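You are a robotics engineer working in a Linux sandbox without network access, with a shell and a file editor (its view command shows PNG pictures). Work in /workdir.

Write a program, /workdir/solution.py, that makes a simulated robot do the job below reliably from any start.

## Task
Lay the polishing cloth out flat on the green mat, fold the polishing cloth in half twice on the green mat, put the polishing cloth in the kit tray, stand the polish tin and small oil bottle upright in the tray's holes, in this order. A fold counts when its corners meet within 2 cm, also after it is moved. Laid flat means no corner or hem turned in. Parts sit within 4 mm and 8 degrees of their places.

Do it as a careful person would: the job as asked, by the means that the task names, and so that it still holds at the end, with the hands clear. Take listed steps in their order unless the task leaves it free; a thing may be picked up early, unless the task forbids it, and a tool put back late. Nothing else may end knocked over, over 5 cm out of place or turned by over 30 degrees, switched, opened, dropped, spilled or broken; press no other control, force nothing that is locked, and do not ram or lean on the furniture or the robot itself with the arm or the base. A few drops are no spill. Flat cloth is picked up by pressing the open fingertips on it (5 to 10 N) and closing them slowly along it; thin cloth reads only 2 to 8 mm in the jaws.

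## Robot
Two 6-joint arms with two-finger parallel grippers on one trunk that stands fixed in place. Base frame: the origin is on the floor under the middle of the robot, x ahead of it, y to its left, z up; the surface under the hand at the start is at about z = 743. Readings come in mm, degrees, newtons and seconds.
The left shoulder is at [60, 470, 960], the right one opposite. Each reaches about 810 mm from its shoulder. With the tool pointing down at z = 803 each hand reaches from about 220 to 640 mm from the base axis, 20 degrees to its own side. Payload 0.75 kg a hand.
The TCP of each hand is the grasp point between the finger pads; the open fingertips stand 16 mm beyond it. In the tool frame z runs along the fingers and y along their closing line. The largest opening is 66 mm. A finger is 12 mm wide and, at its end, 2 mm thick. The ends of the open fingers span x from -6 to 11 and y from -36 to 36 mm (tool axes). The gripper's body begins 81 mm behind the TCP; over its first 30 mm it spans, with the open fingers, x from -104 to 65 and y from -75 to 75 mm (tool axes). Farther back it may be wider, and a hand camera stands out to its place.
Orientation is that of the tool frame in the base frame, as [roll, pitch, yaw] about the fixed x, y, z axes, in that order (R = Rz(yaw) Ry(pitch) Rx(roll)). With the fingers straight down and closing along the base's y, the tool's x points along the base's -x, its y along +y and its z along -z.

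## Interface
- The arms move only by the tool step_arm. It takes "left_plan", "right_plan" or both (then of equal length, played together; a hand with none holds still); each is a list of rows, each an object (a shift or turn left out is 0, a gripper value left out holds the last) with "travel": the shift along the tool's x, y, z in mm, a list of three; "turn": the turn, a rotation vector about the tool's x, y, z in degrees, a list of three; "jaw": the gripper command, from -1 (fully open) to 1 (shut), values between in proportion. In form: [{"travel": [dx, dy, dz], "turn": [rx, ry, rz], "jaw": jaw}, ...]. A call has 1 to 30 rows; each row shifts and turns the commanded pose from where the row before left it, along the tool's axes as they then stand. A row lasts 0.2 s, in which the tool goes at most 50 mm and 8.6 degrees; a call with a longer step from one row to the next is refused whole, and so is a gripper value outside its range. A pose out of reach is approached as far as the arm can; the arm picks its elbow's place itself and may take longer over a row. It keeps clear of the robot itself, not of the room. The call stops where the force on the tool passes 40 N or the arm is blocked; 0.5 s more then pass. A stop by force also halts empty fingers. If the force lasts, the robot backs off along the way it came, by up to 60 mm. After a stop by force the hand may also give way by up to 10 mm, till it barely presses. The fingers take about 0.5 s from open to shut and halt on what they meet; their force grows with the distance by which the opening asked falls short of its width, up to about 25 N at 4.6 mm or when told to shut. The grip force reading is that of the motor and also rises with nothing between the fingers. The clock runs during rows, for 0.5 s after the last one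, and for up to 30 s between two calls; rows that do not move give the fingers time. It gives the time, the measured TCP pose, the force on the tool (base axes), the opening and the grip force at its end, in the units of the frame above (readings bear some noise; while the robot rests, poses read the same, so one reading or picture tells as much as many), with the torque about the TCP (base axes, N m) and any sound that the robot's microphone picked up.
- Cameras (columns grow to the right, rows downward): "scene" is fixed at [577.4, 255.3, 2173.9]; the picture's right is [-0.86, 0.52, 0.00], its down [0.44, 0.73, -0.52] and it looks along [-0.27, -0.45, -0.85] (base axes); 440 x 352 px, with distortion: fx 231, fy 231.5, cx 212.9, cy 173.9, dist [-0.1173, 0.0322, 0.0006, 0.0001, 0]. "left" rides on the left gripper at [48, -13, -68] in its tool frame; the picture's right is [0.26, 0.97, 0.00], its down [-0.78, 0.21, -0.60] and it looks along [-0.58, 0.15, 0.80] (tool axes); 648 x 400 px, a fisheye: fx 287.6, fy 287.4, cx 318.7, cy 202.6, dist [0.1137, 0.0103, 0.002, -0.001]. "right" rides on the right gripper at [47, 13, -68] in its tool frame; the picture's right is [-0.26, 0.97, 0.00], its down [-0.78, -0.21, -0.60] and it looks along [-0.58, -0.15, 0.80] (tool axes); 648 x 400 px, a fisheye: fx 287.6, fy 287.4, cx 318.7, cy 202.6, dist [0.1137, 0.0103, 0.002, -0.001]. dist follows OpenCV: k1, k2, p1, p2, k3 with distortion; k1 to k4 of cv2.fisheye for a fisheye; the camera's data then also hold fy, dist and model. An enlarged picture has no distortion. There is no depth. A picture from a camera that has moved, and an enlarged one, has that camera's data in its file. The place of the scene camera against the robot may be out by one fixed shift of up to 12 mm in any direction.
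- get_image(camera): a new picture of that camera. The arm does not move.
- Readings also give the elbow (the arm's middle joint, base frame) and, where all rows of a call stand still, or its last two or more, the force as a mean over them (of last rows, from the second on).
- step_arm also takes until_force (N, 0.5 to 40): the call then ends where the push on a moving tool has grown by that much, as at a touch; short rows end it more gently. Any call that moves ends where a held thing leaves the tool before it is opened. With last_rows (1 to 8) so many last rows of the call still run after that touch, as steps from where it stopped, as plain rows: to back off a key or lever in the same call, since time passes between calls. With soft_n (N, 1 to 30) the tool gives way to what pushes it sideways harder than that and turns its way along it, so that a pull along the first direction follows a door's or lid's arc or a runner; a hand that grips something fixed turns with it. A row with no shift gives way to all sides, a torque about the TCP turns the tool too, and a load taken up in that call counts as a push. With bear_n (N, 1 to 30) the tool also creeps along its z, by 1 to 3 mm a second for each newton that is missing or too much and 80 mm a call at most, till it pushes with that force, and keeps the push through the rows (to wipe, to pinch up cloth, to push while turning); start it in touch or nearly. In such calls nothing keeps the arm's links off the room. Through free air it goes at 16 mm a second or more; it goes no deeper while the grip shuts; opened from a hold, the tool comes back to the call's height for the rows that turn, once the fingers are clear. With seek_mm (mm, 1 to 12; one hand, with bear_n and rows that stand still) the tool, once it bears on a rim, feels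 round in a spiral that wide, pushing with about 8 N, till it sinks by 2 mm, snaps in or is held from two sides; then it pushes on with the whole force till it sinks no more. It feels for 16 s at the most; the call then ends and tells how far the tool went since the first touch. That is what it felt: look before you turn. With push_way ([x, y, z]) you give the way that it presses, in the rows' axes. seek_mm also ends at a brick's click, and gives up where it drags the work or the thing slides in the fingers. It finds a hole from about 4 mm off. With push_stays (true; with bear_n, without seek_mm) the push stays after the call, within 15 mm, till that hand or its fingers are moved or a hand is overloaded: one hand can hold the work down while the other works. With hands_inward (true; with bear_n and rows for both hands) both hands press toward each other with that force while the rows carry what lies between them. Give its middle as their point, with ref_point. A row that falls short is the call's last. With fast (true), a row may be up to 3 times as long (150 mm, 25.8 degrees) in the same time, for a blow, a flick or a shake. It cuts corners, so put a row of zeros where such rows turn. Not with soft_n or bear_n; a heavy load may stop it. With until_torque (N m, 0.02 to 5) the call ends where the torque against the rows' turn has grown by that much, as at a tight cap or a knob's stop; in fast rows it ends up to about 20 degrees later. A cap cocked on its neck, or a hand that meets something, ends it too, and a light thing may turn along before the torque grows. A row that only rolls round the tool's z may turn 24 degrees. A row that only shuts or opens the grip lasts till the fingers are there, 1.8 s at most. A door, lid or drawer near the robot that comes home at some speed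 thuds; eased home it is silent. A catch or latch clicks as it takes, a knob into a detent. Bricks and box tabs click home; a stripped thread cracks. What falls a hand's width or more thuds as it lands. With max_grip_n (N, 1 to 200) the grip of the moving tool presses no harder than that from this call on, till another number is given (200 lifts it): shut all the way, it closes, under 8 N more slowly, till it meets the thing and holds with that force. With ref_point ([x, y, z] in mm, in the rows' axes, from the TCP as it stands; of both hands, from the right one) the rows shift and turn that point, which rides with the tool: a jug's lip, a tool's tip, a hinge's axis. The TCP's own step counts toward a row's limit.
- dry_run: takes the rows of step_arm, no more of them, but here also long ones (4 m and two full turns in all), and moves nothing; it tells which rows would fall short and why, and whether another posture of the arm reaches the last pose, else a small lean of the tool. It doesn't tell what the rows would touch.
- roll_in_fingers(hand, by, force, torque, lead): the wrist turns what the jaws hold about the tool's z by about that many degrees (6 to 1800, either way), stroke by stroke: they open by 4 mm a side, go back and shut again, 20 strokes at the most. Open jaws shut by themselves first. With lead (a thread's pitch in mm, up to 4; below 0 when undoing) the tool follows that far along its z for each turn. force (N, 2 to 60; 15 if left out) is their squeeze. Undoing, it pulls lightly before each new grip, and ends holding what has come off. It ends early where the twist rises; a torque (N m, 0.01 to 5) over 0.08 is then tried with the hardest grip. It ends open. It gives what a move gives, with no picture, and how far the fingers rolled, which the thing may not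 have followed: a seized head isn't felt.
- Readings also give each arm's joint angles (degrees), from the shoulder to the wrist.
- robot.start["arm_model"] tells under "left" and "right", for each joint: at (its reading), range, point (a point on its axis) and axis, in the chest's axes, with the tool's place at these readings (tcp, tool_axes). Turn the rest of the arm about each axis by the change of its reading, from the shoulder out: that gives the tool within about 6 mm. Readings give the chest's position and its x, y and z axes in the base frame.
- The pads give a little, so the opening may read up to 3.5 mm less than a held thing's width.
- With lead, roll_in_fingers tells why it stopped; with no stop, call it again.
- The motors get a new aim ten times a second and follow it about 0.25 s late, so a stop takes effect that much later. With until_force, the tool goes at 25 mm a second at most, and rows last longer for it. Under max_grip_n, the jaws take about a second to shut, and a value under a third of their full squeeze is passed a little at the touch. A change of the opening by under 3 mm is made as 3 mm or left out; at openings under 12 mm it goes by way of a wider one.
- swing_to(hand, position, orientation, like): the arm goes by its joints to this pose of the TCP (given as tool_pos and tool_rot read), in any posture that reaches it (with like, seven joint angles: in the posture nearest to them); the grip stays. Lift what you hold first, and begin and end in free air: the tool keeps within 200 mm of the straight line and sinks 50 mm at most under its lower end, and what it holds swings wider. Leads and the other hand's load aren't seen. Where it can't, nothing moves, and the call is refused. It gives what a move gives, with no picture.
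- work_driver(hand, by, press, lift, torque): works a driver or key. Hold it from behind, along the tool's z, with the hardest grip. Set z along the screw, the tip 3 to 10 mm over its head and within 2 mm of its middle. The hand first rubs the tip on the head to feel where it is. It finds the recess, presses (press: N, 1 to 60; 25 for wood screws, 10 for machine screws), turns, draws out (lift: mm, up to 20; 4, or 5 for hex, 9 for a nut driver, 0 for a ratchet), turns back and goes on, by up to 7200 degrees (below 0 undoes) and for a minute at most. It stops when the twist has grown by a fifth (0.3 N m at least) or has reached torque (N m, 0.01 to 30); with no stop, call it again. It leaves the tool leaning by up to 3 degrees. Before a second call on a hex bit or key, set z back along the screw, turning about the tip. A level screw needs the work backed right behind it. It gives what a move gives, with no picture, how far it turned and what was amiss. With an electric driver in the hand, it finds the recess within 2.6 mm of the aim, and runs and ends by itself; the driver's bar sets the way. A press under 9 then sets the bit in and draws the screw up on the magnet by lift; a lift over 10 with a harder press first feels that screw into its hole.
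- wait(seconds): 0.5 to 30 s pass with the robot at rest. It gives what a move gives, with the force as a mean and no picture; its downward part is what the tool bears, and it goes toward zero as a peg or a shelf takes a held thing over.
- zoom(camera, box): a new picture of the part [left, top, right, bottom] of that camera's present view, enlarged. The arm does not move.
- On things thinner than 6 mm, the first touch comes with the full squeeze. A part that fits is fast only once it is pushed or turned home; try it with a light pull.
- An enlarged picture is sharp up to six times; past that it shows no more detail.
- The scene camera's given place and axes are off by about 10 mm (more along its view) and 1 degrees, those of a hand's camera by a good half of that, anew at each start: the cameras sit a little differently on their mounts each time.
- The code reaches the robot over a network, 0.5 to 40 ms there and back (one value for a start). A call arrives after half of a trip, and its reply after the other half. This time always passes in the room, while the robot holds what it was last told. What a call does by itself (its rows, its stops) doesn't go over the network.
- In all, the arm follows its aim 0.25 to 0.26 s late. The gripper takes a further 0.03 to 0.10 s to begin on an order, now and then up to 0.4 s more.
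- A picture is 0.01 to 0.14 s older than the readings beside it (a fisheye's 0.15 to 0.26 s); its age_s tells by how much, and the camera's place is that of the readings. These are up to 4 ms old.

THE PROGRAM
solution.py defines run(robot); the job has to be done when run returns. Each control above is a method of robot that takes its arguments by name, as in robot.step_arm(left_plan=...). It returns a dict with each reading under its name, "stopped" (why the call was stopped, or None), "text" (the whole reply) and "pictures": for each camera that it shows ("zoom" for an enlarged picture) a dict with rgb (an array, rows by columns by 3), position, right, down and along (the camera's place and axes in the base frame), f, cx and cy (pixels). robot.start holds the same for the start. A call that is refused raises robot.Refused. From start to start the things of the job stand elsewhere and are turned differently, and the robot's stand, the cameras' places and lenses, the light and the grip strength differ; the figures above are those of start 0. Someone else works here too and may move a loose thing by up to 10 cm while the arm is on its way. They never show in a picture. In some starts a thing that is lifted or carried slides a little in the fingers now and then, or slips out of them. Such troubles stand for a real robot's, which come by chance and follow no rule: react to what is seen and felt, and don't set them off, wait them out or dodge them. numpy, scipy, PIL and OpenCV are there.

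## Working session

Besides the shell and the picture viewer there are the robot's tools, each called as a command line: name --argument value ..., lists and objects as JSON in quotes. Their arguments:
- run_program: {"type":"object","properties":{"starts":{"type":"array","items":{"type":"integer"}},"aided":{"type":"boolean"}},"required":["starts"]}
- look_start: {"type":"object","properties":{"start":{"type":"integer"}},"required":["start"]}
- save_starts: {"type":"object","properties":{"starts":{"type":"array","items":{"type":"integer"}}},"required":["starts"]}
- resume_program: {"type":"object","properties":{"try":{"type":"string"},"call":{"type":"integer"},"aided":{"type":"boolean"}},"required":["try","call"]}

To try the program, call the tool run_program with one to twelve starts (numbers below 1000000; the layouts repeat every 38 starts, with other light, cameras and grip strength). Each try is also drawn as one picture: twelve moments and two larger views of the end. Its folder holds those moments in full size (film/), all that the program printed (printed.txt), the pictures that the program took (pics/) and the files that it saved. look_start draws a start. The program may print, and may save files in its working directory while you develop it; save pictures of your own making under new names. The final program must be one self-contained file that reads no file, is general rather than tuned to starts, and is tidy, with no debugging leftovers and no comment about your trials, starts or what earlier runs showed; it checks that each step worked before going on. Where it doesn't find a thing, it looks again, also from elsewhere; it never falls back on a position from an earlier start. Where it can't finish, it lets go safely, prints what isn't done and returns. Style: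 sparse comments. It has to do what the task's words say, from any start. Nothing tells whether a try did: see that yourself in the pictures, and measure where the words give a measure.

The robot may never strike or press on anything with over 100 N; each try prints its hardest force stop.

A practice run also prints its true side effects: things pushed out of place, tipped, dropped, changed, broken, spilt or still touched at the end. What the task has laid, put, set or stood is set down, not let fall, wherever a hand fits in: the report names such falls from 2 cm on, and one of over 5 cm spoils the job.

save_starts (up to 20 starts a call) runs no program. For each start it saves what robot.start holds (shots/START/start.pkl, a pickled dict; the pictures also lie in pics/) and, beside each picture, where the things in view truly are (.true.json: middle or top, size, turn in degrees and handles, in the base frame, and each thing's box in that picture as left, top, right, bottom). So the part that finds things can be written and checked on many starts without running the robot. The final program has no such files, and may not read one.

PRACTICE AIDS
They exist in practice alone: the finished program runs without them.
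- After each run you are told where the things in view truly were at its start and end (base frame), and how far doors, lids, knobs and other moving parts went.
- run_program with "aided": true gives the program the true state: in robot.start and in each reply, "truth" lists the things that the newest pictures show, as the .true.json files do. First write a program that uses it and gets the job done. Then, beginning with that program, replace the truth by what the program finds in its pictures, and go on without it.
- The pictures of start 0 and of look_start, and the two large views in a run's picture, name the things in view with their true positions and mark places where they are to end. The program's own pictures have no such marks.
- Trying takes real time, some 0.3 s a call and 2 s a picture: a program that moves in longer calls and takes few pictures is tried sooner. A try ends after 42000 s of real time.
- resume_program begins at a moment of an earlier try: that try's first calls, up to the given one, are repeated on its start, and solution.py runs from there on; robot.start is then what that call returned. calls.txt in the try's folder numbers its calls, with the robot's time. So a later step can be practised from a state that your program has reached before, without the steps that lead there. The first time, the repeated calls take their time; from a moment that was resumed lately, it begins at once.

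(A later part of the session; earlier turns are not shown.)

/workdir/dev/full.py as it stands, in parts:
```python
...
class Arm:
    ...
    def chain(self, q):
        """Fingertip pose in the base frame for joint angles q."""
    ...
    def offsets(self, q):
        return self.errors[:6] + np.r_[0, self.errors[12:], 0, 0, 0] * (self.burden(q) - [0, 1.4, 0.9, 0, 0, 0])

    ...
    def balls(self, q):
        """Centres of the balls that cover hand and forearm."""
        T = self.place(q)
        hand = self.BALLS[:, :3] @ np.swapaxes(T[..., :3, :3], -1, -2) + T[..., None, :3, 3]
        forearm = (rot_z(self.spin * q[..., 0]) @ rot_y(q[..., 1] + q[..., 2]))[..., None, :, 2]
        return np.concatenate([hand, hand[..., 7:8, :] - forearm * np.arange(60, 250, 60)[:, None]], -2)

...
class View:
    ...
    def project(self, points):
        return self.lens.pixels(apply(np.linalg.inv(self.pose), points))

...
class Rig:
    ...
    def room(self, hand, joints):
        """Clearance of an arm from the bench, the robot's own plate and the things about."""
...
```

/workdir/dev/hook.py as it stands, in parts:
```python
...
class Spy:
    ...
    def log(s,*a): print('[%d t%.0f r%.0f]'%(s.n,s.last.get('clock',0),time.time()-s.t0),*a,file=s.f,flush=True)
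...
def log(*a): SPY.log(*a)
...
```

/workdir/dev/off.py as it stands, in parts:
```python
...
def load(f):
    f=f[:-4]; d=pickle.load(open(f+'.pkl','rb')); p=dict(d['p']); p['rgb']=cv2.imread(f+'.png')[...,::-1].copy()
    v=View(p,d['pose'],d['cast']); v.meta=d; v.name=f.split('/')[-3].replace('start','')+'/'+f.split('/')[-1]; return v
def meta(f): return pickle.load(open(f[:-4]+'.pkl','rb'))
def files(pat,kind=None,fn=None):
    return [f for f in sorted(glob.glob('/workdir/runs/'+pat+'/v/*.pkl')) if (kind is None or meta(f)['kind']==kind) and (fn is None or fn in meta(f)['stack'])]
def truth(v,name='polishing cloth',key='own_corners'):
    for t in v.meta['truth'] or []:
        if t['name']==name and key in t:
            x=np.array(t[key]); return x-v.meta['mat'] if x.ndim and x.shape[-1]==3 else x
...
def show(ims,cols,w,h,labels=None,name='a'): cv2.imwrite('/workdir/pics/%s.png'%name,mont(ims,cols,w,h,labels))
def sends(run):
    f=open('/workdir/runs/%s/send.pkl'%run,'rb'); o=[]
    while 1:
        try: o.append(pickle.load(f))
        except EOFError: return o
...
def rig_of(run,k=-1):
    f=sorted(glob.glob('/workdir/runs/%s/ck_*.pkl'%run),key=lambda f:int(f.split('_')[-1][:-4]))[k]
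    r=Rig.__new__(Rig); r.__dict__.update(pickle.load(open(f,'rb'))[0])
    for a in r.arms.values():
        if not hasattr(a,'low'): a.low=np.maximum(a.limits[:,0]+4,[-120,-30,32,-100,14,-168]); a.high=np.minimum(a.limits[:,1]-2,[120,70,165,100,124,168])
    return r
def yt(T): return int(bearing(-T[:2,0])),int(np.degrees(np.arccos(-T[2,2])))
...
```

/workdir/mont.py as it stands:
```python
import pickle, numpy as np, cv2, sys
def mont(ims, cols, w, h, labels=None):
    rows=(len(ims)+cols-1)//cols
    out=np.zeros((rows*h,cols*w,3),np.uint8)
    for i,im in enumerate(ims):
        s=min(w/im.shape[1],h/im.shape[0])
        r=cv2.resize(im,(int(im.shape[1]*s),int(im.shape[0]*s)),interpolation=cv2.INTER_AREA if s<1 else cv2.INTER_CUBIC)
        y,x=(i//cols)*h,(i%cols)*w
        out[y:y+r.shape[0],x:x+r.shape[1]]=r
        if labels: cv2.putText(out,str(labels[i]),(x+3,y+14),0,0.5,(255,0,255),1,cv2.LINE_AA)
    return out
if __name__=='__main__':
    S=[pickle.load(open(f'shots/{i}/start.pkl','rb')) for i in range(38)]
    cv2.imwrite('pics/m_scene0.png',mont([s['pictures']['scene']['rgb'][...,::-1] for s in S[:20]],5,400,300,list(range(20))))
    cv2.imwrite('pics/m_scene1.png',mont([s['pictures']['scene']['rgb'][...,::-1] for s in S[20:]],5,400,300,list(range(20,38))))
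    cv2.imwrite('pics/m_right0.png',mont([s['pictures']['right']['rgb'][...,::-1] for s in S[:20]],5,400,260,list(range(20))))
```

```bash
cd /workdir; cat src/a_geometry.py src/b_arm.py
```

```text
"""Spread, fold and pack a polishing cloth, then stand the tin and the bottle in the tray.

Places are given in the mat's frame: origin in the middle of its top, x away from the
robot, y to the robot's left, z up, in mm. Hand poses are those of the fingertips.
"""
import contextlib
import copy
import itertools

import cv2
import numpy as np
from scipy import ndimage
from scipy.interpolate import BPoly
from scipy.optimize import least_squares
from scipy.spatial import cKDTree
from scipy.spatial.transform import Rotation

HANDS = ("left", "right")
SIDE = {"left": 1, "right": -1}
OTHER = {"left": "right", "right": "left"}
UP = np.array([0.0, 0.0, 1.0])

TIP = 16.0
FULL_GAP = 66.0
MAT_HEIGHT = 743.0
MAT_HALF = np.array([228.0, 238.0])
GRID_PITCH = 20.0
GRID_ORIGIN = np.array([10.0, 0.0])
CLOTH = 326.0


class Failure(Exception):
    """A step that could not be done."""


# ---------------------------------------------------------------- geometry

def unit(v):
    v = np.asarray(v, float)
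    return v / (np.linalg.norm(v, axis=-1, keepdims=True) + 1e-12)


def norm(v):
    return np.linalg.norm(v, axis=-1)


def perp(v):
    return np.stack([-v[..., 1], v[..., 0]], -1)


def heading(degrees):
    a = np.radians(degrees)
    return np.stack([np.cos(a), np.sin(a)], -1)


def bearing(v):
    return np.degrees(np.arctan2(v[..., 1], v[..., 0]))


def wrap(degrees):
    return (degrees + 180.0) % 360.0 - 180.0


def at(xy, z):
    return np.array([xy[0], xy[1], z], float)


def ring_of(centre, radius, z=0.0):
    return np.c_[centre[:2] + radius * heading(np.arange(0, 360, 30)), np.full(12, z)]


def box_of(centre, half):
    return np.array([at(centre[:2] + np.multiply(half, k), 0) for k in itertools.product((-1, 0, 1), repeat=2)])


def hull_of(points, margin):
    """Twelve points round the given ones, so far outside them."""
    ways = heading(np.arange(15, 360, 30))
    return np.c_[points[np.argmax(points[:, :2] @ ways.T, 0), :2] + margin * ways, np.zeros(12)]


def turn_about(axis, degrees):
    """Rotation matrices about a coordinate axis, for any shape of angles."""
    a = np.radians(degrees)
    i, j = (axis + 1) % 3, (axis + 2) % 3
    R = np.zeros(np.shape(a) + (3, 3))
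    R[..., axis, axis] = 1
    R[..., i, i] = R[..., j, j] = np.cos(a)
    R[..., j, i] = np.sin(a)
    R[..., i, j] = -np.sin(a)
    return R


def rot_y(degrees):
    return turn_about(1, degrees)


def rot_z(degrees):
    return turn_about(2, degrees)


def rot_vec(degrees):
    return Rotation.from_rotvec(degrees, degrees=True).as_matrix()


def vec_rot(R):
    return Rotation.from_matrix(R).as_rotvec(degrees=True)


def frame(p, R=np.eye(3)):
    T = np.zeros(np.shape(R)[:-2] + (4, 4))
    T[..., :3, :3], T[..., :3, 3], T[..., 3, 3] = R, p, 1
    return T


def shifted(T, by):
    return frame(T[..., :3, 3] + by, T[..., :3, :3])


def apply(T, points):
    return np.asarray(points, float) @ T[:3, :3].T + T[:3, 3]


def between(A, B, t):
    R = A[:3, :3] @ rot_vec(t * vec_rot(A[:3, :3].T @ B[:3, :3]))
    return frame(A[:3, 3] + t * (B[:3, 3] - A[:3, 3]), R)


def along(way, marks):
    """Poses at fractional indices into a list of poses."""
    return np.array([between(way[int(m)], way[int(m) + 1], m % 1) for m in marks - 1e-9])


def leg_lengths(ways, step, turn):
    """How many steps of this size and turn each leg of the hands' ways takes."""
    return np.max([[max(norm(B[:3, 3] - A[:3, 3]) / step, norm(vec_rot(A[:3, :3].T @ B[:3, :3])) / turn, 1e-3)
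                    for A, B in zip(way, way[1:])] for way in ways.values()], 0)


def hand_pose(p, yaw, tilt=0.0):
    """Fingertips at p, level with each other, pointing down and by tilt toward yaw."""
    return frame(p, rot_z(yaw) @ rot_y(180.0 - np.asarray(tilt, float)))


def climb(score, start, scales, steps):
    """Searches ever finer grids for the values that score best; returns them and their score."""
    grid = np.array(list(itertools.product(*[np.arange(-2, 3) * s if s else [0] for s in scales])))
    for step in steps:
        scores = score(start + step * grid, step)
        start = start + step * grid[np.argmax(scores - 1e-4 * norm(grid))]
    return start, scores.max()
# ---------------------------------------------------------------- arms

class Arm:
    """Kinematics of one arm, as read and as calibrated against the mat."""

    # joint offsets, camera mount shift and turn, sag of shoulder and elbow
    PRIOR = np.array([1.2, 1, 1, 3, 2, 3, 6, 6, 10, 0.5, 0.5, 0.5, 0.3, 0.3])
    # balls (x, y, z from the fingertips, radius) that cover the hand; the first two are the fingers
    BALLS = np.array([[0, 16, -24, 22], [0, -16, -24, 22], [0, 25, -68, 34], [0, -25, -68, 34],
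                      [0, 42, -116, 42], [0, -42, -116, 42], [0, 0, -166, 48], [0, 0, -216, 48],
                      [-76, 0, -108, 40], [40, 0, -98, 28]], float)
    RADII = np.r_[BALLS[:, 3], [55] * 4]
    # how far each joint stays off its command: degrees, degrees per burden, degrees per N m
    FRICTION = np.array([0.3, 0.0, 0.25, 0.15, 0.13, 0.33])
    DRAG = np.array([0.0, 0.55, 0.27, 0.0, 0.0, 0.0])
    SAG = np.array([0.0, 0.95, 0.6, 0.0, 0.0, 0.0])
    SOFTNESS = np.array([0.3, 0.28, 0.24, 0.6, 0.24, 0.0])

    def __init__(self, hand, start):
        model = start["arm_model"][hand]
        points = np.array(model["point"])
        upper = points[3] - points[1]
        self.hand = hand
        self.spin = np.sign(model["axis"][0][2])
        self.shoulder = points[1] + np.round(start["chest position"])
        self.links = norm(upper), norm(points[5] - points[3]), norm(model["tcp"] - points[5]) + TIP
        self.crook = np.degrees(np.arccos(upper[2] / norm(upper))) - model["at"][1]
        self.stops = np.delete(model["range"], 2, 0).T
        self.low = np.maximum(self.stops[0] + 4, [-120, -30, 32, -100, 14, -168])
        self.high = np.minimum(self.stops[1] - 2, [120, 70, 165, 100, 124, 168])
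        self.base = np.eye(4)
        self.errors = np.zeros(len(self.PRIOR))
        self.read(start)
        self.mount = np.linalg.inv(self.chain(self.joints)) @ camera_frame(start["pictures"][hand])
        self.command = self.joints - 0.7 * self.SAG * self.burden(self.joints)
        self.goal = self.joints.copy()
        self.lead = np.zeros(6)
        self.bias = np.zeros(6)

    def read(self, reply):
        key = self.hand + "_"
        if key + "tool_pos" not in reply:
            return
        R = Rotation.from_euler("xyz", reply[key + "tool_rot"], degrees=True).as_matrix()
        self.joints = self.unchain(frame(reply[key + "tool_pos"] + TIP * R[:, 2], R))
        self.force = np.array(reply.get(key + "mean force", reply[key + "wrist_force"]))
        self.posture = list(reply[key + "joint angles"])
        self.gap = reply[key + "finger_gap"]

    def chain(self, q):
        """Fingertip pose in the base frame for joint angles q."""
        q = np.moveaxis(q, -1, 0)
        swivel = rot_z(self.spin * q[0])
        upper = swivel @ rot_y(q[1] + self.crook)
        fore = swivel @ rot_y(q[1] + q[2])
        tool = fore @ rot_z(self.spin * q[3]) @ rot_y(q[4]) @ rot_z(self.spin * q[5])
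        tip = sum(R[..., 2] * length for R, length in zip((upper, fore, tool), self.links))
        return frame(self.shoulder + tip, tool)

    def tool(self, q):
        return self.chain(q) @ frame(-TIP * UP)

    def unchain(self, T):
        """Joint angles for fingertip poses in the base frame; out of reach the arm is straight."""
        a, b, c = self.links
        wrist = T[..., :3, 3] - c * T[..., :3, 2] - self.shoulder
        bend = np.arccos(np.clip((norm(wrist) ** 2 - a * a - b * b) / (2 * a * b), -1, 1))
        lean = np.arctan2(norm(wrist[..., :2]), wrist[..., 2])
        lean = lean - np.arctan2(b * np.sin(bend), a + b * np.cos(bend))
        swivel, lean, bend = bearing(wrist), np.degrees(lean), np.degrees(bend)
        M = np.swapaxes(rot_z(swivel) @ rot_y(lean + bend), -1, -2) @ T[..., :3, :3]
        pitch = np.degrees(np.arccos(np.clip(M[..., 2, 2], -1, 1)))
        roll = np.degrees(np.arctan2(M[..., 2, 1], -M[..., 2, 0]))
        return np.stack([self.spin * swivel, lean - self.crook, bend + self.crook,
                         self.spin * bearing(M[..., 2]), pitch, self.spin * roll], -1)

    def burden(self, q):
        """How heavily the arm's weight bears on each joint."""
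        load = np.zeros(q.shape)
        load[..., 2] = np.sin(np.radians(q[..., 1] + q[..., 2]))
        load[..., 1] = np.sin(np.radians(q[..., 1] + self.crook)) + 0.7 * load[..., 2]
        return load

    def offsets(self, q):
        return self.errors[:6] + np.r_[0, self.errors[12:], 0, 0, 0] * (self.burden(q) - [0, 1.4, 0.9, 0, 0, 0])

    def aim(self, q, press):
        """The command that takes the joints on to q, and there presses down with so many newtons."""
        self.lead = self.lead + np.minimum(np.abs(q - self.goal) / 0.4, 1) * (np.sign(q - self.goal) - self.lead)
        self.goal = q
        burden = self.burden(q)
        levers = np.degrees(self.chain(q) - self.chain(q + np.eye(6)))[:, 2, 3] / 1000
        friction = self.lead * (self.FRICTION + self.DRAG * np.abs(burden))
        command = q + self.bias + friction - self.SAG * burden + self.SOFTNESS * levers * press
        return np.clip(command, self.stops[0] + 0.4, self.stops[1] - 0.4)

    def place(self, q):
        """True fingertip pose in the mat's frame for the readings q."""
        return self.base @ self.chain(q + self.offsets(q))

    def solve(self, T):
        q = self.unchain(np.linalg.inv(self.base) @ T)
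        return q - self.offsets(q)

    def margin(self, T, roll=True):
        """Degrees by which poses keep off joint limits and singular postures."""
        q = self.solve(T)
        return np.minimum(q - self.low, self.high - q)[..., :5 + roll].min(-1)

    def within_limits(self, way):
        """The poses of a way that begins here, with each joint held back at its limit."""
        q = np.degrees(np.unwrap(np.radians(np.vstack([self.goal, self.solve(way)])), axis=0))
        return self.place(np.clip(q[1:], self.low - 1, self.high + 1))

    def balls(self, q):
        """Centres of the balls that cover hand and forearm."""
        T = self.place(q)
        hand = self.BALLS[:, :3] @ np.swapaxes(T[..., :3, :3], -1, -2) + T[..., None, :3, 3]
        forearm = (rot_z(self.spin * q[..., 0]) @ rot_y(q[..., 1] + q[..., 2]))[..., None, :, 2]
        return np.concatenate([hand, hand[..., 7:8, :] - forearm * np.arange(60, 250, 60)[:, None]], -2)

    @property
    def home(self):
        p = at(self.root + [290, -SIDE[self.hand] * 90], 250)
        return hand_pose(p, self.outward(p))

    @property
    def eye(self):
        return self.mount @ frame(self.errors[6:9], rot_vec(self.errors[9:12]))

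    @property
    def pose(self):
        return self.place(self.joints)

    @property
    def target(self):
        return self.place(self.goal)

    @property
    def root(self):
        return apply(self.base, self.shoulder)[:2]

    def outward(self, p):
        return bearing(np.asarray(p)[..., :2] - self.root)


class Calibration:
    """Fits the robot's stand, joint offsets and camera mounts to views of the mat."""

    STAND = np.array([-450.0, -30.0, -MAT_HEIGHT, 0.0])
    STAND_PRIOR = np.array([300.0, 300.0, 1.0, 1.0])
    FLOOR = np.diag(np.square([0.6] * 3 + [0.15] * 3))

    def __init__(self, arms):
        self.arms = arms
        self.shots = {hand: [] for hand in HANDS}
        self.state = np.zeros(4 + 2 * len(Arm.PRIOR))
        self.assign(self.state)

    def assign(self, state):
        stand = self.STAND + self.STAND_PRIOR * state[:4]
        for hand, errors in zip(HANDS, state[4:].reshape(2, -1)):
            self.arms[hand].base = frame(stand[:3], rot_z(stand[3]))
            self.arms[hand].errors = Arm.PRIOR * errors

    def add(self, hand, camera, covariance):
        weight = np.linalg.cholesky(np.linalg.inv(covariance + self.FLOOR)).T
        self.shots[hand].append((self.arms[hand].joints, camera, weight))

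    def fit(self):
        shots = {hand: [np.array(column) for column in zip(*rows)]
                 for hand, rows in self.shots.items() if rows}

        def residuals(state):
            self.assign(state)
            out = [state]
            for hand, (joints, cameras, weights) in shots.items():
                model = self.arms[hand].place(joints) @ self.arms[hand].eye
                turn = vec_rot(model[:, :3, :3] @ np.swapaxes(cameras[:, :3, :3], 1, 2))
                miss = np.einsum("nij,nj->ni", weights, np.c_[(model - cameras)[:, :3, 3], turn])
                out.append((miss / (1 + (norm(miss)[:, None] / 6) ** 2) ** 0.25).ravel())
            return np.concatenate(out)

        self.state = least_squares(residuals, self.state, method="lm", ftol=1e-3).x
        self.assign(self.state)
```

```bash
cd /workdir; for s in 20 14 13 7; do echo == $s; awk '/CHECKPOINT strip/{p=1} p' runs/072_start$s/log.txt | cut -c1-330; done
```

```text
== 20
[105 t149 r307] CHECKPOINT strip
[109 t163 r315] find_edge ('left', array([-0.1,  0. ]))
[110 t163 r316] find_edge ('right', array([-0., -0.]))
[113 t167 r324] jaws [('l', array([-1.5, -1.7,  0.8]), array([-1., -2., 10.]), 60.1, 0.1), ('r', array([1. , 1.4, 4. ]), array([-2., -2., 10.]), 59.7, 0.3)]
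[115 t171 r352] jaws [('l', array([ 0. , -1.4,  0.8]), array([-4.,  3.,  8.]), 5.5, 0.3), ('r', array([3.4, 2.8, 4.3]), array([-0., -1.,  4.]), 10.1, 23.9)]
[116 t172 r358] pinch (True, [5.5, 9.8], [('l', [18, -63, 2], 0, 11), ('r', [-116, -61, 4], 0, 36)], 'W11')
[119 t178 r376] hang [[-14, -81, -144], [21, -76, -143], [10, -72, -162], [-11, -74, -148]] dz 4 [5.5, 9.8]
[120 t180 r384] STOP step_arm stopped in row 10 (right hand): the held thing left the tool
[122 t182 r387] fold False
== 14
[118 t162 r348] CHECKPOINT strip
[121 t171 r353] find_edge ('left', array([-0.1,  0. ]))
[122 t171 r354] find_edge ('right', array([-0.7,  0.1]))
[125 t175 r360] jaws [('l', array([ 2.1, -0.8,  3.4]), array([-3.,  6.,  9.]), 59.9, 0.1), ('r', array([-1. , -0.1,  0.5]), array([-4., -5.,  8.]), 59.7, 0.2)]
[127 t180 r382] jaws [('l', array([ 3. , -1.4,  3.4]), array([-0.,  2.,  5.]), 7.4, 12.3), ('r', array([-0.8,  0.8,  0.6]), array([4., 3., 5.]), 4.8, 0.7)]
[128 t181 r385] pinch (True, [7.4, 4.9], [('l', [-52, -10, 4], -5, 36), ('r', [84, -21, 2], -5, 11)], 'W11')
[131 t186 r398] hang [[6, 69, -148], [-18, 82, -136], [-30, -60, -185], [23, -35, -187]] dz -2 [7.4, 4.8]
[132 t190 r405] STOP step_arm stopped in row 9 (left hand): the held thing left the tool; 
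[134 t191 r407] fold False
[140 t198 r425] STOP short  can: row 2 (row 2: the arm would meet the robot's body; short by 13.0 mm and 0.0 degrees)
right_too
== 13
[131 t177 r401] CHECKPOINT strip
[134 t185 r406] find_edge ('left', array([ 2. , -0.1]))
[135 t185 r407] find_edge ('right', array([ 0.1, -0. ]))
[138 t189 r413] jaws [('l', array([ 2.6, -3.8,  3.2]), array([-1.,  1.,  8.]), 59.8, 0.9), ('r', array([-1.2,  0.8,  0.8]), array([-2., -2., 10.]), 59.8, 0.3)]
[140 t199 r453] jaws [('l', array([ 4.2, -3.8,  3.2]), array([-0.,  0.,  4.]), 5.8, 4.2), ('r', array([ 0. , -0.2,  0.8]), array([-1.,  1.,  9.]), 8.5, 18.4)]
[141 t200 r458] STOP step_arm stopped in row 2 (left hand): the held thing left the tool; 
[143 t202 r462] pinch (True, [5.4, 7.8], [('l', [-72, 16, 4], -2, 36), ('r', [68, 10, 2], -2, 11)], 'W11')
[146 t207 r478] hang [[27, 89, -127], [-13, 65, -154], [-7, 93, -134], [13, 67, -154]] dz -0 [5.4, 7.8]
[147 t209 r486] STOP step_arm stopped in row 7 (right hand): the held thing left the tool;
[149 t211 r490] fold False
[155 t217 r522] STOP short  can: row 1 (row 1: the arm would meet the robot's body; short by 4.0 mm and 0.0 degrees)
right_tool
== 7
[153 t217 r446] CHECKPOINT strip
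[156 t226 r450] find_edge ('left', array([0., 0.]))
[157 t226 r451] find_edge ('right', array([-1.4,  0.2]))
[160 t230 r457] jaws [('l', array([ 1.6, -2.6,  3.1]), array([-1.,  2.,  8.]), 60.0, 0.2), ('r', array([-0.1,  0.3,  0.3]), array([-3., -3., 12.]), 60.0, 0.6)]
[162 t237 r479] jaws [('l', array([ 1.3, -3.8,  3. ]), array([ 1., -2.,  4.]), 6.5, 5.3), ('r', array([-0.4,  2.3,  0.2]), array([1., 2., 7.]), 4.9, 0.0)]
[163 t238 r482] pinch (True, [6.5, 4.9], [('l', [-65, 49, 4], -6, 36), ('r', [73, 32, 2], -6, 11)], 'W11')
[166 t243 r497] hang [[18, 73, -144], [-6, 83, -123], [0, 72, -161], [14, 86, -138]] dz 2 [6.5, 4.9]
[167 t248 r515] STOP step_arm stopped in row 20 (left hand): the held thing left the tool;
[169 t250 r518] fold False
```

```bash
cd /workdir; ls runs/072_start20 runs/072_start20/v | head -80; tail -30 runs/072_start20/calls.txt | cut -c1-250; cat dev/off.py | head -60
```

```text
runs/072_start20:
calls.txt
ck_105.pkl
ck_74.pkl
film
film.png
log.txt
pics
printed.txt
send.pkl
solution.py
v

runs/072_start20/v:
0003_left.pkl
0003_left.png
0004_right.pkl
0004_right.png
0007_left.pkl
0007_left.png
0008_right.pkl
0008_right.png
0011_left.pkl
0011_left.png
0012_right.pkl
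0012_right.png
0015_left.pkl
0015_left.png
0016_right.pkl
0016_right.png
0019_left.pkl
0019_left.png
0020_right.pkl
0020_right.png
0023_left.pkl
0023_left.png
0024_right.pkl
0024_right.png
0027_left.pkl
0027_left.png
0028_right.pkl
0028_right.png
0031_left.pkl
0031_left.png
0032_right.pkl
0032_right.png
0033_left.pkl
0033_left.png
0034_right.pkl
0034_right.png
0037_left.pkl
0037_left.png
0038_right.pkl
0038_right.png
0049_left.pkl
0049_left.png
0050_right.pkl
0050_right.png
0071_left.pkl
0071_left.png
0072_right.pkl
0072_right.png
0073_left.pkl
0073_left.png
0074_right.pkl
0074_right.png
0077_left.pkl
0077_left.png
0078_right.pkl
0078_right.png
0087_left.pkl
0087_left.png
0088_right.pkl
0088_right.png
0091_left.pkl
0091_left.png
0092_right.pkl
0092_right.png
0096_left.pkl
0096_left.png
99 141.4 s step_arm
100 147.7 s step_arm
101 148.7 s wait
102 148.7 s get_image
103 148.8 s get_image
104 149.1 s zoom
105 149.2 s zoom
106 155.9 s step_arm
107 161.6 s step_arm
108 162.7 s wait
109 162.7 s get_image
110 162.8 s get_image
111 164.5 s step_arm
112 165.6 s step_arm
113 166.6 s step_arm
114 170.3 s step_arm
115 171.4 s step_arm
116 172.3 s step_arm
117 175.9 s step_arm
118 177.5 s wait
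119 177.5 s get_image
120 180.5 s step_arm
121 181.2 s swing_to
122 182.0 s swing_to
123 185.3 s step_arm
124 186.3 s wait
125 186.3 s get_image
126 186.3 s get_image
127 187.9 s step_arm
128 190.2 s step_arm
import sys,glob,pickle,os,time
sys.path.insert(0,'/workdir'); sys.path.insert(0,'/workdir/dev')
from full import *
from mont import mont
np.set_printoptions(precision=2,suppress=True,linewidth=190)
def load(f):
    f=f[:-4]; d=pickle.load(open(f+'.pkl','rb')); p=dict(d['p']); p['rgb']=cv2.imread(f+'.png')[...,::-1].copy()
    v=View(p,d['pose'],d['cast']); v.meta=d; v.name=f.split('/')[-3].replace('start','')+'/'+f.split('/')[-1]; return v
def meta(f): return pickle.load(open(f[:-4]+'.pkl','rb'))
def files(pat,kind=None,fn=None):
    return [f for f in sorted(glob.glob('/workdir/runs/'+pat+'/v/*.pkl')) if (kind is None or meta(f)['kind']==kind) and (fn is None or fn in meta(f)['stack'])]
def truth(v,name='polishing cloth',key='own_corners'):
    for t in v.meta['truth'] or []:
        if t['name']==name and key in t:
            x=np.array(t[key]); return x-v.meta['mat'] if x.ndim and x.shape[-1]==3 else x
def line(im,v,a,b,col,n=60):
    for u in v.project(np.linspace(a,b,n)): cv2.circle(im,(int(u[0]),int(u[1])),1,col,-1)
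def show(ims,cols,w,h,labels=None,name='a'): cv2.imwrite('/workdir/pics/%s.png'%name,mont(ims,cols,w,h,labels))
def sends(run):
    f=open('/workdir/runs/%s/send.pkl'%run,'rb'); o=[]
    while 1:
        try: o.append(pickle.load(f))
        except EOFError: return o
import types,full
_m=types.ModuleType('devmod'); sys.modules['devmod']=_m; _m.__dict__.update(full.__dict__)
def rig_of(run,k=-1):
    f=sorted(glob.glob('/workdir/runs/%s/ck_*.pkl'%run),key=lambda f:int(f.split('_')[-1][:-4]))[k]
    r=Rig.__new__(Rig); r.__dict__.update(pickle.load(open(f,'rb'))[0])
    for a in r.arms.values():
        if not hasattr(a,'low'): a.low=np.maximum(a.limits[:,0]+4,[-120,-30,32,-100,14,-168]); a.high=np.minimum(a.limits[:,1]-2,[120,70,165,100,124,168])
    return r
def yt(T): return int(bearing(-T[:2,0])),int(np.degrees(np.arccos(-T[2,2])))
import json
def ideal(s):
    st=pickle.load(open('/workdir/shots/%d/start.pkl'%s,'rb')); rig=Rig(types.SimpleNamespace(start=st)); T={}
    for f in glob.glob('/workdir/shots/%d/pics/*.true.json'%s):
        for t in json.load(open(f))['things']: T.setdefault(t['name'],{}).update(t)
    if 'green mat' not in T: return None
    mat=np.array(T['green mat']['top']); rig.mat=mat
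    for a in rig.arms.values(): a.base=frame(-mat); a.goal=a.solve(a.home)
    for n in('polish tin','small oil bottle'):
        if n in T: t=T[n]; rig.things[n]=((np.array(t['centre'])-mat)[:2],np.array(t['size'][:2])/2,t['foot_top_z'][1]-743)
    rig.things['tray']=(np.array([-40,-385.]),np.array([155,116.]),27); return rig
```

```bash
cd /workdir/dev; cat > t70.py <<'E'
from off import *
fs=[f for p in sys.argv[1].split(',') for f in files(p,'look',sys.argv[2])]
V=[load(f) for f in fs]
for v in V: print(v.name,truth(v).round().tolist() if truth(v) is not None else None,[(a[0][:3,3].round(),a[1]) for a in v.meta['arms'].values()])
show([v.rgb[...,::-1] for v in V],4,400,247,[v.name for v in V])
E
python3 t70.py '072_start20,072_start14,072_start13,072_start7' let_down
```

```text
072_20/0125_left [[-27.0, -135.0, 1.0], [-11.0, -156.0, 4.0], [4.0, -154.0, 1.0], [-10.0, -140.0, 1.0]] [(array([-61., -34.,  19.]), 5.5), (array([-132., -103.,   13.]), 4.7)]
072_20/0126_right [[-27.0, -135.0, 1.0], [-11.0, -156.0, 4.0], [4.0, -154.0, 1.0], [-10.0, -140.0, 1.0]] [(array([-61., -34.,  19.]), 5.5), (array([-132., -103.,   13.]), 4.7)]
072_14/0137_left [[23.0, 130.0, 1.0], [-33.0, 77.0, 2.0], [81.0, -41.0, 4.0], [97.0, 25.0, 1.0]] [(array([-86.,  46.,  18.]), 7.0), (array([ -4., -16.,  16.]), 4.9)]
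072_14/0138_right [[23.0, 130.0, 1.0], [-33.0, 77.0, 2.0], [81.0, -41.0, 4.0], [97.0, 25.0, 1.0]] [(array([-86.,  46.,  18.]), 7.0), (array([ -4., -16.,  16.]), 4.9)]
072_13/0152_left [[-33.0, 135.0, 1.0], [-31.0, 58.0, 2.0], [-49.0, 103.0, 1.0], [2.0, 116.0, 2.0]] [(array([-105.,   82.,   14.]), 5.4), (array([-9., 30., 16.]), 5.1)]
072_13/0153_right [[-33.0, 135.0, 1.0], [-31.0, 58.0, 2.0], [-49.0, 103.0, 1.0], [2.0, 116.0, 2.0]] [(array([-105.,   82.,   14.]), 5.4), (array([-9., 30., 16.]), 5.1)]
072_7/0172_left [[125.0, 142.0, 5.0], [100.0, 152.0, 1.0], [136.0, 137.0, 1.0], [116.0, 158.0, 1.0]] [(array([-17., 142.,  14.]), 5.7), (array([-15.,   0.,  23.]), 4.9)]
072_7/0173_right [[125.0, 142.0, 5.0], [100.0, 152.0, 1.0], [136.0, 137.0, 1.0], [116.0, 158.0, 1.0]] [(array([-17., 142.,  14.]), 5.7), (array([-15.,   0.,  23.]), 4.9)]
```

View /workdir/pics/a.png

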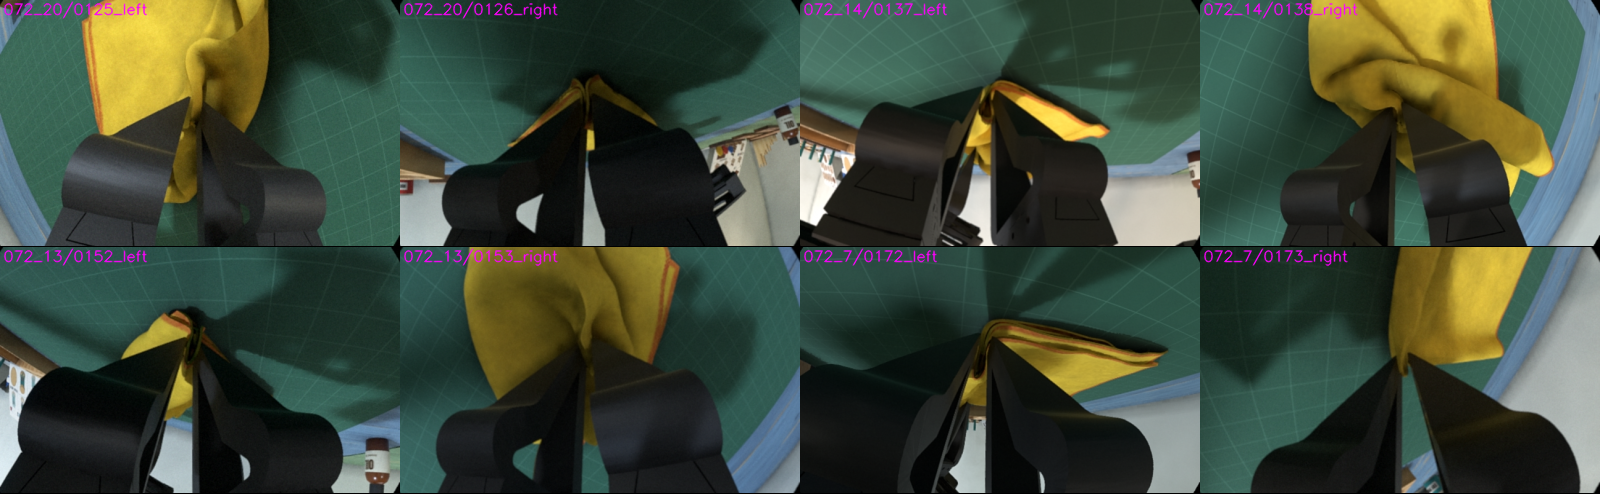

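```bash
cd /workdir; for s in 20 14 3 7 10 11 13 26; do echo == $s; awk '/CHECKPOINT flat/{p=1; print prev} /CHECKPOINT strip/{p=0} p; {prev=$0}' runs/072_start$s/log.txt | grep -E 'patch|fit_end|pinch|STOP|find_edge' | cut -c1-230; done; cat dev/ed.py
```

```text
== 20
[74 t107 r217] patch u0.49 [322. 319. 327. 321.] b [2. 3. 2. 1.] r4 s6 a0.98 [100. 100. 100. 100.] [[136, 96, 3], [138, -220, 3], [-184, -240, 1], [-190, 79, 3]] 0.97
[77 t115 r221] find_edge ('left', array([-2.1, -0. ]))
[78 t115 r222] find_edge ('right', array([-2.2, -0. ]))
[84 t124 r247] pinch (True, [1.6, 1.6], [('l', [136, 66, 2], -79, 11), ('r', [138, -189, 3], 79, 23)], 'W22')
[88 t129 r264] fit_end [-12.  -16.5] true [-1.3 -1.7] 0.0
[92 t133 r279] fit_end [2. 2.] true [-2.3 -4.2] -0.6
[105 t149 r307] patch u11.87 [160. 331. 164. 323.] b [1. 2. 3. 2.] r3 s10 a0.50 [100.   2. 100. 100.] [[-138, 97, 4], [-135, -218, 9], [-137, -225, 1], [-137, 94, 2]] 0.51
== 14
[81 t118 r249] patch u0.53 [326. 319. 324. 324.] b [2. 4. 2. 4.] r4 s5 a0.99 [100. 100.  99.  97.] [[195, 192, 2], [191, -130, 1], [-131, -139, 3], [-124, 173, 5]] 0.98
[84 t126 r254] find_edge ('left', array([-2.,  0.]))
[85 t126 r255] find_edge ('right', array([-3.,  0.]))
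[89 t133 r271] STOP step_arm stopped in row 8 (left hand): the held thing left the tool; 
[93 t136 r283] pinch (True, [1.7, 1.5], [('l', [193, 159, 2], -89, 18), ('r', [194, -95, 3], 79, 23)], 'W22')
[97 t141 r298] fit_end [-1.5  5. ] true [ 2.3 -5.6] -0.9
[101 t146 r314] fit_end [1.5 2.5] true [ 1.3 -8.1] -1.4
[118 t162 r348] patch u11.73 [162. 331. 164. 327.] b [2. 4. 4. 6.] r5 s10 a0.51 [100.   1. 100. 100.] [[-46, 153, 5], [-86, -161, 8], [-88, -169, 3], [-50, 140, 1]] 0.51
== 3
[75 t105 r223] patch u0.50 [321. 319. 327. 323.] b [2. 2. 2. 2.] r4 s6 a0.98 [100. 100. 100. 100.] [[146, 98, 3], [141, -221, 1], [-182, -229, 1], [-180, 88, 5]] 0.97
[78 t110 r227] find_edge ('left', array([-2.8, -1.9]))
[79 t110 r228] find_edge ('right', array([-1.3,  0. ]))
[90 t124 r263] find_edge ('left', array([-0.4,  0.9]))
[94 t130 r282] STOP step_arm stopped in row 10 (left hand): the held thing left the tool;
[102 t138 r304] find_edge ('left', array([1.1, 1.2]))
[108 t147 r332] pinch (True, [1.8, 1.8], [('l', [145, 67, 1], -90, 6), ('r', [141, -187, 4], 77, 35)], 'W22')
[112 t152 r361] fit_end [-6. -8.] true [-2.4 -1. ] -0.3
[116 t156 r384] fit_end [ 3.  -1.5] true [-3.4  1. ] -0.8
[129 t169 r423] patch u12.04 [157. 333. 170. 325.] b [2. 2. 7. 1.] r6 s10 a0.51 [100.   2.  98. 100.] [[-123, 90, 8], [-118, -223, 25], [-144, -225, 1], [-118, 90, 3]] 0.5
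== 7
[104 t157 r314] patch u0.52 [326. 324. 324. 321.] b [2. 5. 4. 2.] r5 s7 a0.99 [100. 100. 100. 100.] [[192, 233, 2], [188, -89, 1], [-134, -95, 2], [-133, 226, 4]] 0.98
[107 t164 r318] find_edge ('left', array([-3.9,  0. ]))
[108 t164 r319] find_edge ('right', array([-2.6,  0. ]))
[112 t171 r336] STOP step_arm stopped in row 9 (left hand): the held thing left the tool; 
[121 t181 r364] find_edge ('left', array([ 2., -0.]))
[125 t187 r378] STOP step_arm stopped in row 8 (left hand): the held thing left the tool; 
[128 t190 r389] pinch (True, [1.5, 1.9], [('l', [193, 202, 2], -80, 17), ('r', [190, -57, 2], 78, 17)], 'W22')
[132 t195 r401] fit_end [-12.5  11. ] true [-1.2  0.3] -0.3
[136 t200 r413] fit_end [ 3.  14.5] true [ -3.2 -14.7] -0.5
[153 t217 r446] patch u11.72 [162. 332. 170. 335.] b [ 1.  0.  3. 13.] r12 s18 a0.52 [100.   2. 100. 100.] [[-54, 214, 3], [-98, -90, 8], [-102, -115, 2], [-72, 205, 1]] 0.51
== 10
[173 t272 r552] patch u0.70 [324. 323. 324. 325.] b [8. 2. 3. 3.] r6 s7 a0.99 [100. 100. 100.  96.] [[-127, 167, 7], [193, 154, 3], [191, -169, 1], [-124, -151, 1]] 0.98
[176 t277 r556] find_edge ('left', array([-1.1,  0. ]))
[177 t277 r557] find_edge ('right', array([-0.8,  0. ]))
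[183 t286 r583] pinch (True, [1.9, 1.8], [('l', [194, 123, 3], -80, 23), ('r', [189, -135, 2], 88, 12)], 'W22')
[187 t291 r599] fit_end [-4.   2.5] true [4.  6.4] 0.5
[191 t296 r613] fit_end [  5.5 -38.5] true [ 1.  44.9] -0.2
[208 t313 r647] patch u12.18 [155. 330. 176. 365.] b [ 0.  3.  7. 49.] r38 s43 a0.52 [100.   3. 100.  96.] [[-68, 152, 6], [-100, 95, 12], [-62, -209, 7], [-68, -165, 1]] 0.51
== 11
[127 t184 r406] patch u0.52 [327. 321. 325. 327.] b [3. 4. 2. 6.] r4 s7 a1.00 [100. 100. 100.  98.] [[181, 128, 1], [182, -192, 2], [-141, -206, 1], [-136, 107, 1]] 0.99
[130 t189 r409] find_edge ('left', array([-1.4, -0. ]))
[131 t189 r410] find_edge ('right', array([-4.2, -0.1]))
[135 t195 r422] STOP step_arm stopped in row 9 (right hand): the held thing left the tool;
[139 t199 r430] pinch (True, [1.6, 1.2], [('l', [180, 96, 2], -78, 17), ('r', [183, -160, 2], 90, 18)], 'W22')
[143 t204 r443] fit_end [ -1.  -11.5] true [ 2.2 -5.1] -0.7
[147 t208 r455] fit_end [  1.  -31.5] true [ 3.2 26.9] -0.3
[164 t225 r488] patch u13.34 [172. 322. 139. 349.] b [24.  8.  8.  5.] r19 s33 a0.48 [95.  0. 99. 99.] [[-77, 105, 8], [-61, -202, 6], [-89, -180, 1], [-65, 138, 1]] 0.47
== 13
[87 t123 r275] patch u0.96 [319. 321. 327. 321.] b [ 2.  3.  2. 10.] r13 s7 a0.98 [100. 100.  95.  97.] [[195, 224, 3], [174, -93, 1], [-143, -91, 1], [-131, 229, 6]] 0.97
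[90 t131 r279] find_edge ('left', array([-2.7,  0.2]))
[91 t131 r280] find_edge ('right', array([-2.2,  0.2]))
[95 t138 r297] STOP step_arm stopped in row 10 (right hand): the held thing left the tool
[104 t145 r322] find_edge ('right', array([-1.5,  0.1]))
[110 t154 r348] pinch (True, [1.4, 1.4], [('l', [193, 193, 3], -83, 23), ('r', [175, -62, 2], 85, 12)], 'W22')
[114 t158 r362] fit_end [-4.  1.] true [-0.5 -1.8] 0.2
[118 t163 r374] fit_end [  0.5 -22.5] true [ 2.  20.2] 0.6
[131 t177 r401] patch u11.36 [167. 328. 169. 349.] b [17.  5.  6. 22.] r19 s26 a0.53 [ 99.   1. 100. 100.] [[-95, 159, 1], [-83, -157, 2], [-109, -127, 4], [-64, 188, 4]] 0.52
== 26
[103 t158 r321] patch u0.69 [325. 324. 322. 323.] b [8. 1. 4. 3.] r5 s8 a0.99 [100. 100. 100.  96.] [[191, -237, 2], [184, 87, 3], [-137, 89, 5], [-134, -221, 6]] 0.98
[106 t163 r324] find_edge ('left', array([-2.3, -0.2]))
[107 t163 r325] find_edge ('right', array([-0.8, -0. ]))
[111 t170 r340] STOP step_arm stopped in row 8 (left hand): the held thing left the tool; 
[120 t178 r362] find_edge ('left', array([ 8., -7.]))
[131 t191 r391] find_edge ('left', array([ 9.9, -3.9]))
[142 t205 r419] find_edge ('left', array([-0.3,  0.9]))
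[151 t217 r445] pinch (False, [29.0, 0.9], [('l', [186, 55, 2], -89, 12), ('r', [189, -204, 3], 79, 29)], 'W22')
def rep(f,old,new,n=1):
    f='/workdir/'+f; s=open(f).read(); assert s.count(old)>=1,('missing',old[:60]); assert n is None or s.count(old)==n,('many',old[:60]); open(f,'w').write(s.replace(old,new))
def cut(f,a,b,new):
    f='/workdir/'+f; s=open(f).read(); i=s.index(a); j=s.index(b,i+1) if b else len(s); open(f,'w').write(s[:i]+new+s[j:])
def add(f,new): open('/workdir/'+f,'a').write(new)
```

```bash
cd /workdir/dev; cat > t71.py <<'E'
from off import *
ims=[];L=[]
for p in sys.argv[1].split(','):
    fs=files(p,'look','fold_over')[:4]
    for f in fs:
        v=load(f); im=v.rgb[...,::-1].copy(); T=truth(v); T=T[np.argsort(T[:,2])[:2]]
        for u in v.project(T): cv2.circle(im,(int(u[0]),int(u[1])),4,(255,0,255),1)
        ims.append(im); L.append(v.name)
show(ims,4,440,272,L)
E
python3 t71.py '072_start14,072_start10,072_start11,072_start13'
```

```text
(no output)
```

View /workdir/pics/a.png

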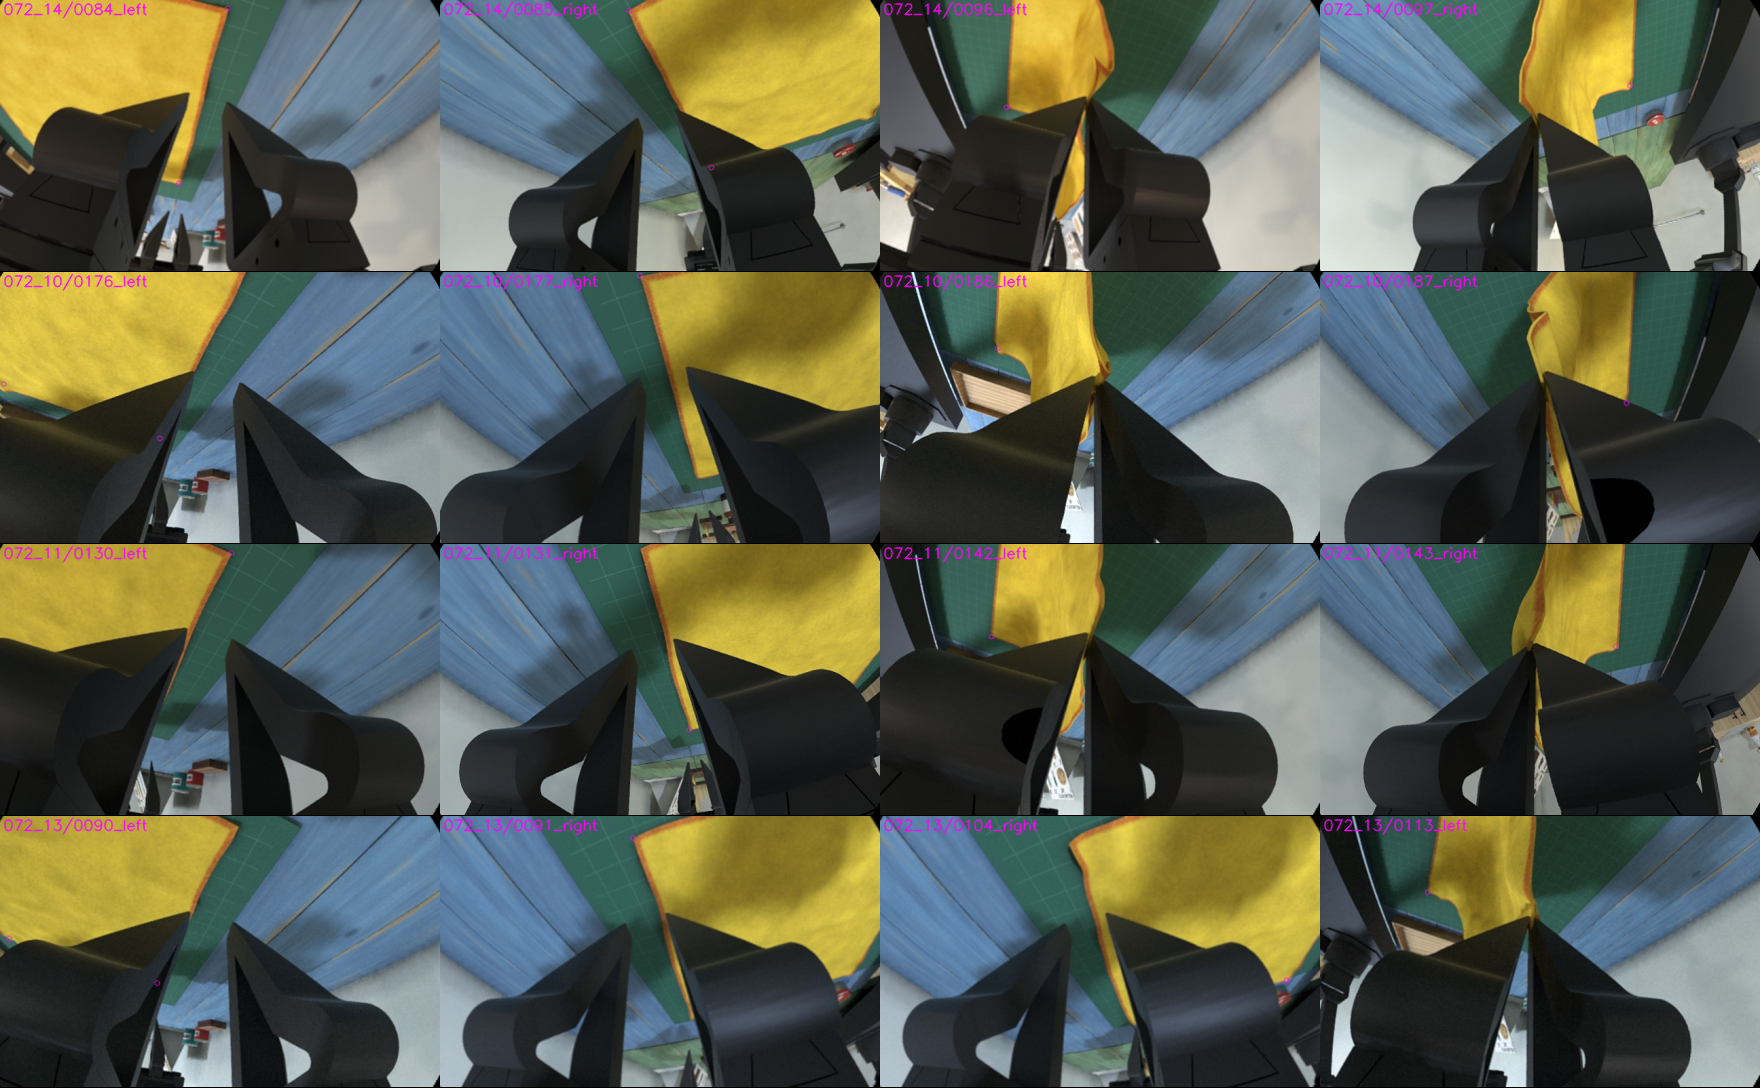

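```bash
cd /workdir; grep -H "robot's body" runs/0[5-7]*/log.txt | cut -c1-170 | head -20; cd dev; cat > t72.py <<'E'
from off import *
import re
for f in sorted(glob.glob('/workdir/runs/0[67]*/log.txt')):
    run=f.split('/')[-2]
    ns=[(int(l[1:].split()[0]),re.findall(r'short by ([\d.]+)',l)) for l in open(f) if "robot's body" in l]
    if not ns: continue
    try: rig=rig_of(run)
    except Exception: continue
    for s in sends(run):
        for n,d in ns:
            if n<=s['n']<=n+2 and s['stop']:
                a=rig.arms[s['h']]; q=s['rows'][-1]; T=a.chain(q); B=a.balls(q-a.offsets(q))-a.base[:3,3]
                print(run,n,d,s['h'],s['by'][-3:],T[:3,3].round(),yt(T),'room %.0f'%rig.room(s['h'],q-a.offsets(q)),'minx',(B[:,0]-a.RADII).round()[:10],a.chain(s['q'])[:3,3].round())
E
python3 t72.py
```

```text
runs/072_start11/log.txt:[78 t113 r224] STOP short  can: row 2 (row 2: the arm would meet the robot's body; short by 4.0 mm and 1.0 degrees)
runs/072_start11/log.txt:[90 t132 r282] STOP short  can: row 2 (row 2: the arm would meet the robot's body; short by 5.0 mm and 0.0 degrees)
runs/072_start11/log.txt:[92 t133 r287] STOP short  can: row 2 (row 2: the arm would meet the robot's body; short by 3.0 mm and 1.0 degrees)
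runs/072_start11/log.txt:[94 t135 r291] STOP short  can: row 1 (row 1: the arm would meet the robot's body; short by 15.0 mm and 1.0 degrees)
runs/072_start11/log.txt:[96 t137 r296] STOP short  can: row 1 (row 1: the arm would meet the robot's body; short by 4.0 mm and 1.0 degrees)
runs/072_start13/log.txt:[155 t217 r522] STOP short  can: row 1 (row 1: the arm would meet the robot's body; short by 4.0 mm and 0.0 degrees)
runs/072_start14/log.txt:[140 t198 r425] STOP short  can: row 2 (row 2: the arm would meet the robot's body; short by 13.0 mm and 0.0 degrees)
072_start11 78 ['4.0'] left ['g', 'jaws', 'follow'] [261. 138. 744.] (-66, 13) room 14 minx [255. 225. 255. 210. 268. 191. 229. 234. 261. 226.] [262. 136. 747.]
072_start11 78 ['4.0'] right ['g', 'jaws', 'follow'] [ 249. -131.  743.] (109, 16) room -3 minx [215. 245. 196. 243. 175. 254. 211. 213. 190. 241.] [ 249. -131.  744.]
072_start11 90 ['5.0'] right ['pinch', 'move', 'follow'] [ 250. -127.  745.] (110, 16) room -6 minx [215. 245. 195. 242. 171. 250. 205. 205. 186. 238.] [ 245. -134.  751.]
072_start11 92 ['3.0'] right ['g', 'jaws', 'follow'] [ 245. -131.  752.] (110, 15) room -5 minx [210. 240. 191. 237. 167. 246. 202. 202. 182. 234.] [ 245. -132.  752.]
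072_start11 94 ['15.0'] right ['pinch', 'scoop', 'follow'] [ 261. -127.  741.] (109, 16) room 3 minx [226. 256. 206. 253. 182. 261. 216. 217. 198. 249.] [ 246. -132.  750.]
072_start11 96 ['4.0'] right ['g', 'jaws', 'follow'] [ 249. -124.  757.] (110, 16) room 1 minx [214. 244. 194. 241. 171. 250. 205. 205. 186. 238.] [ 247. -130.  751.]
072_start13 155 ['4.0'] left ['release', 'move', 'follow'] [262.  15. 831.] (-18, 36) room 24 minx [235. 222. 207. 186. 184. 148. 136. 113. 230. 157.] [279.  21. 758.]
072_start13 155 ['4.0'] right ['release', 'move', 'follow'] [356. -29. 845.] (-30, 23) room 123 minx [344. 326. 339. 312. 342. 297. 316. 318. 385. 299.] [362. -37. 764.]
072_start14 140 ['13.0'] left ['release', 'move', 'follow'] [261.  16. 835.] (-37, 38) room 25 minx [237. 217. 211. 179. 191. 138. 135. 112. 217. 162.] [274.  19. 763.]
072_start14 140 ['13.0'] right ['release', 'move', 'follow'] [365. -29. 852.] (-44, 35) room 120 minx [352. 328. 343. 306. 344. 281. 302. 297. 365. 302.] [362. -39. 773.]
```

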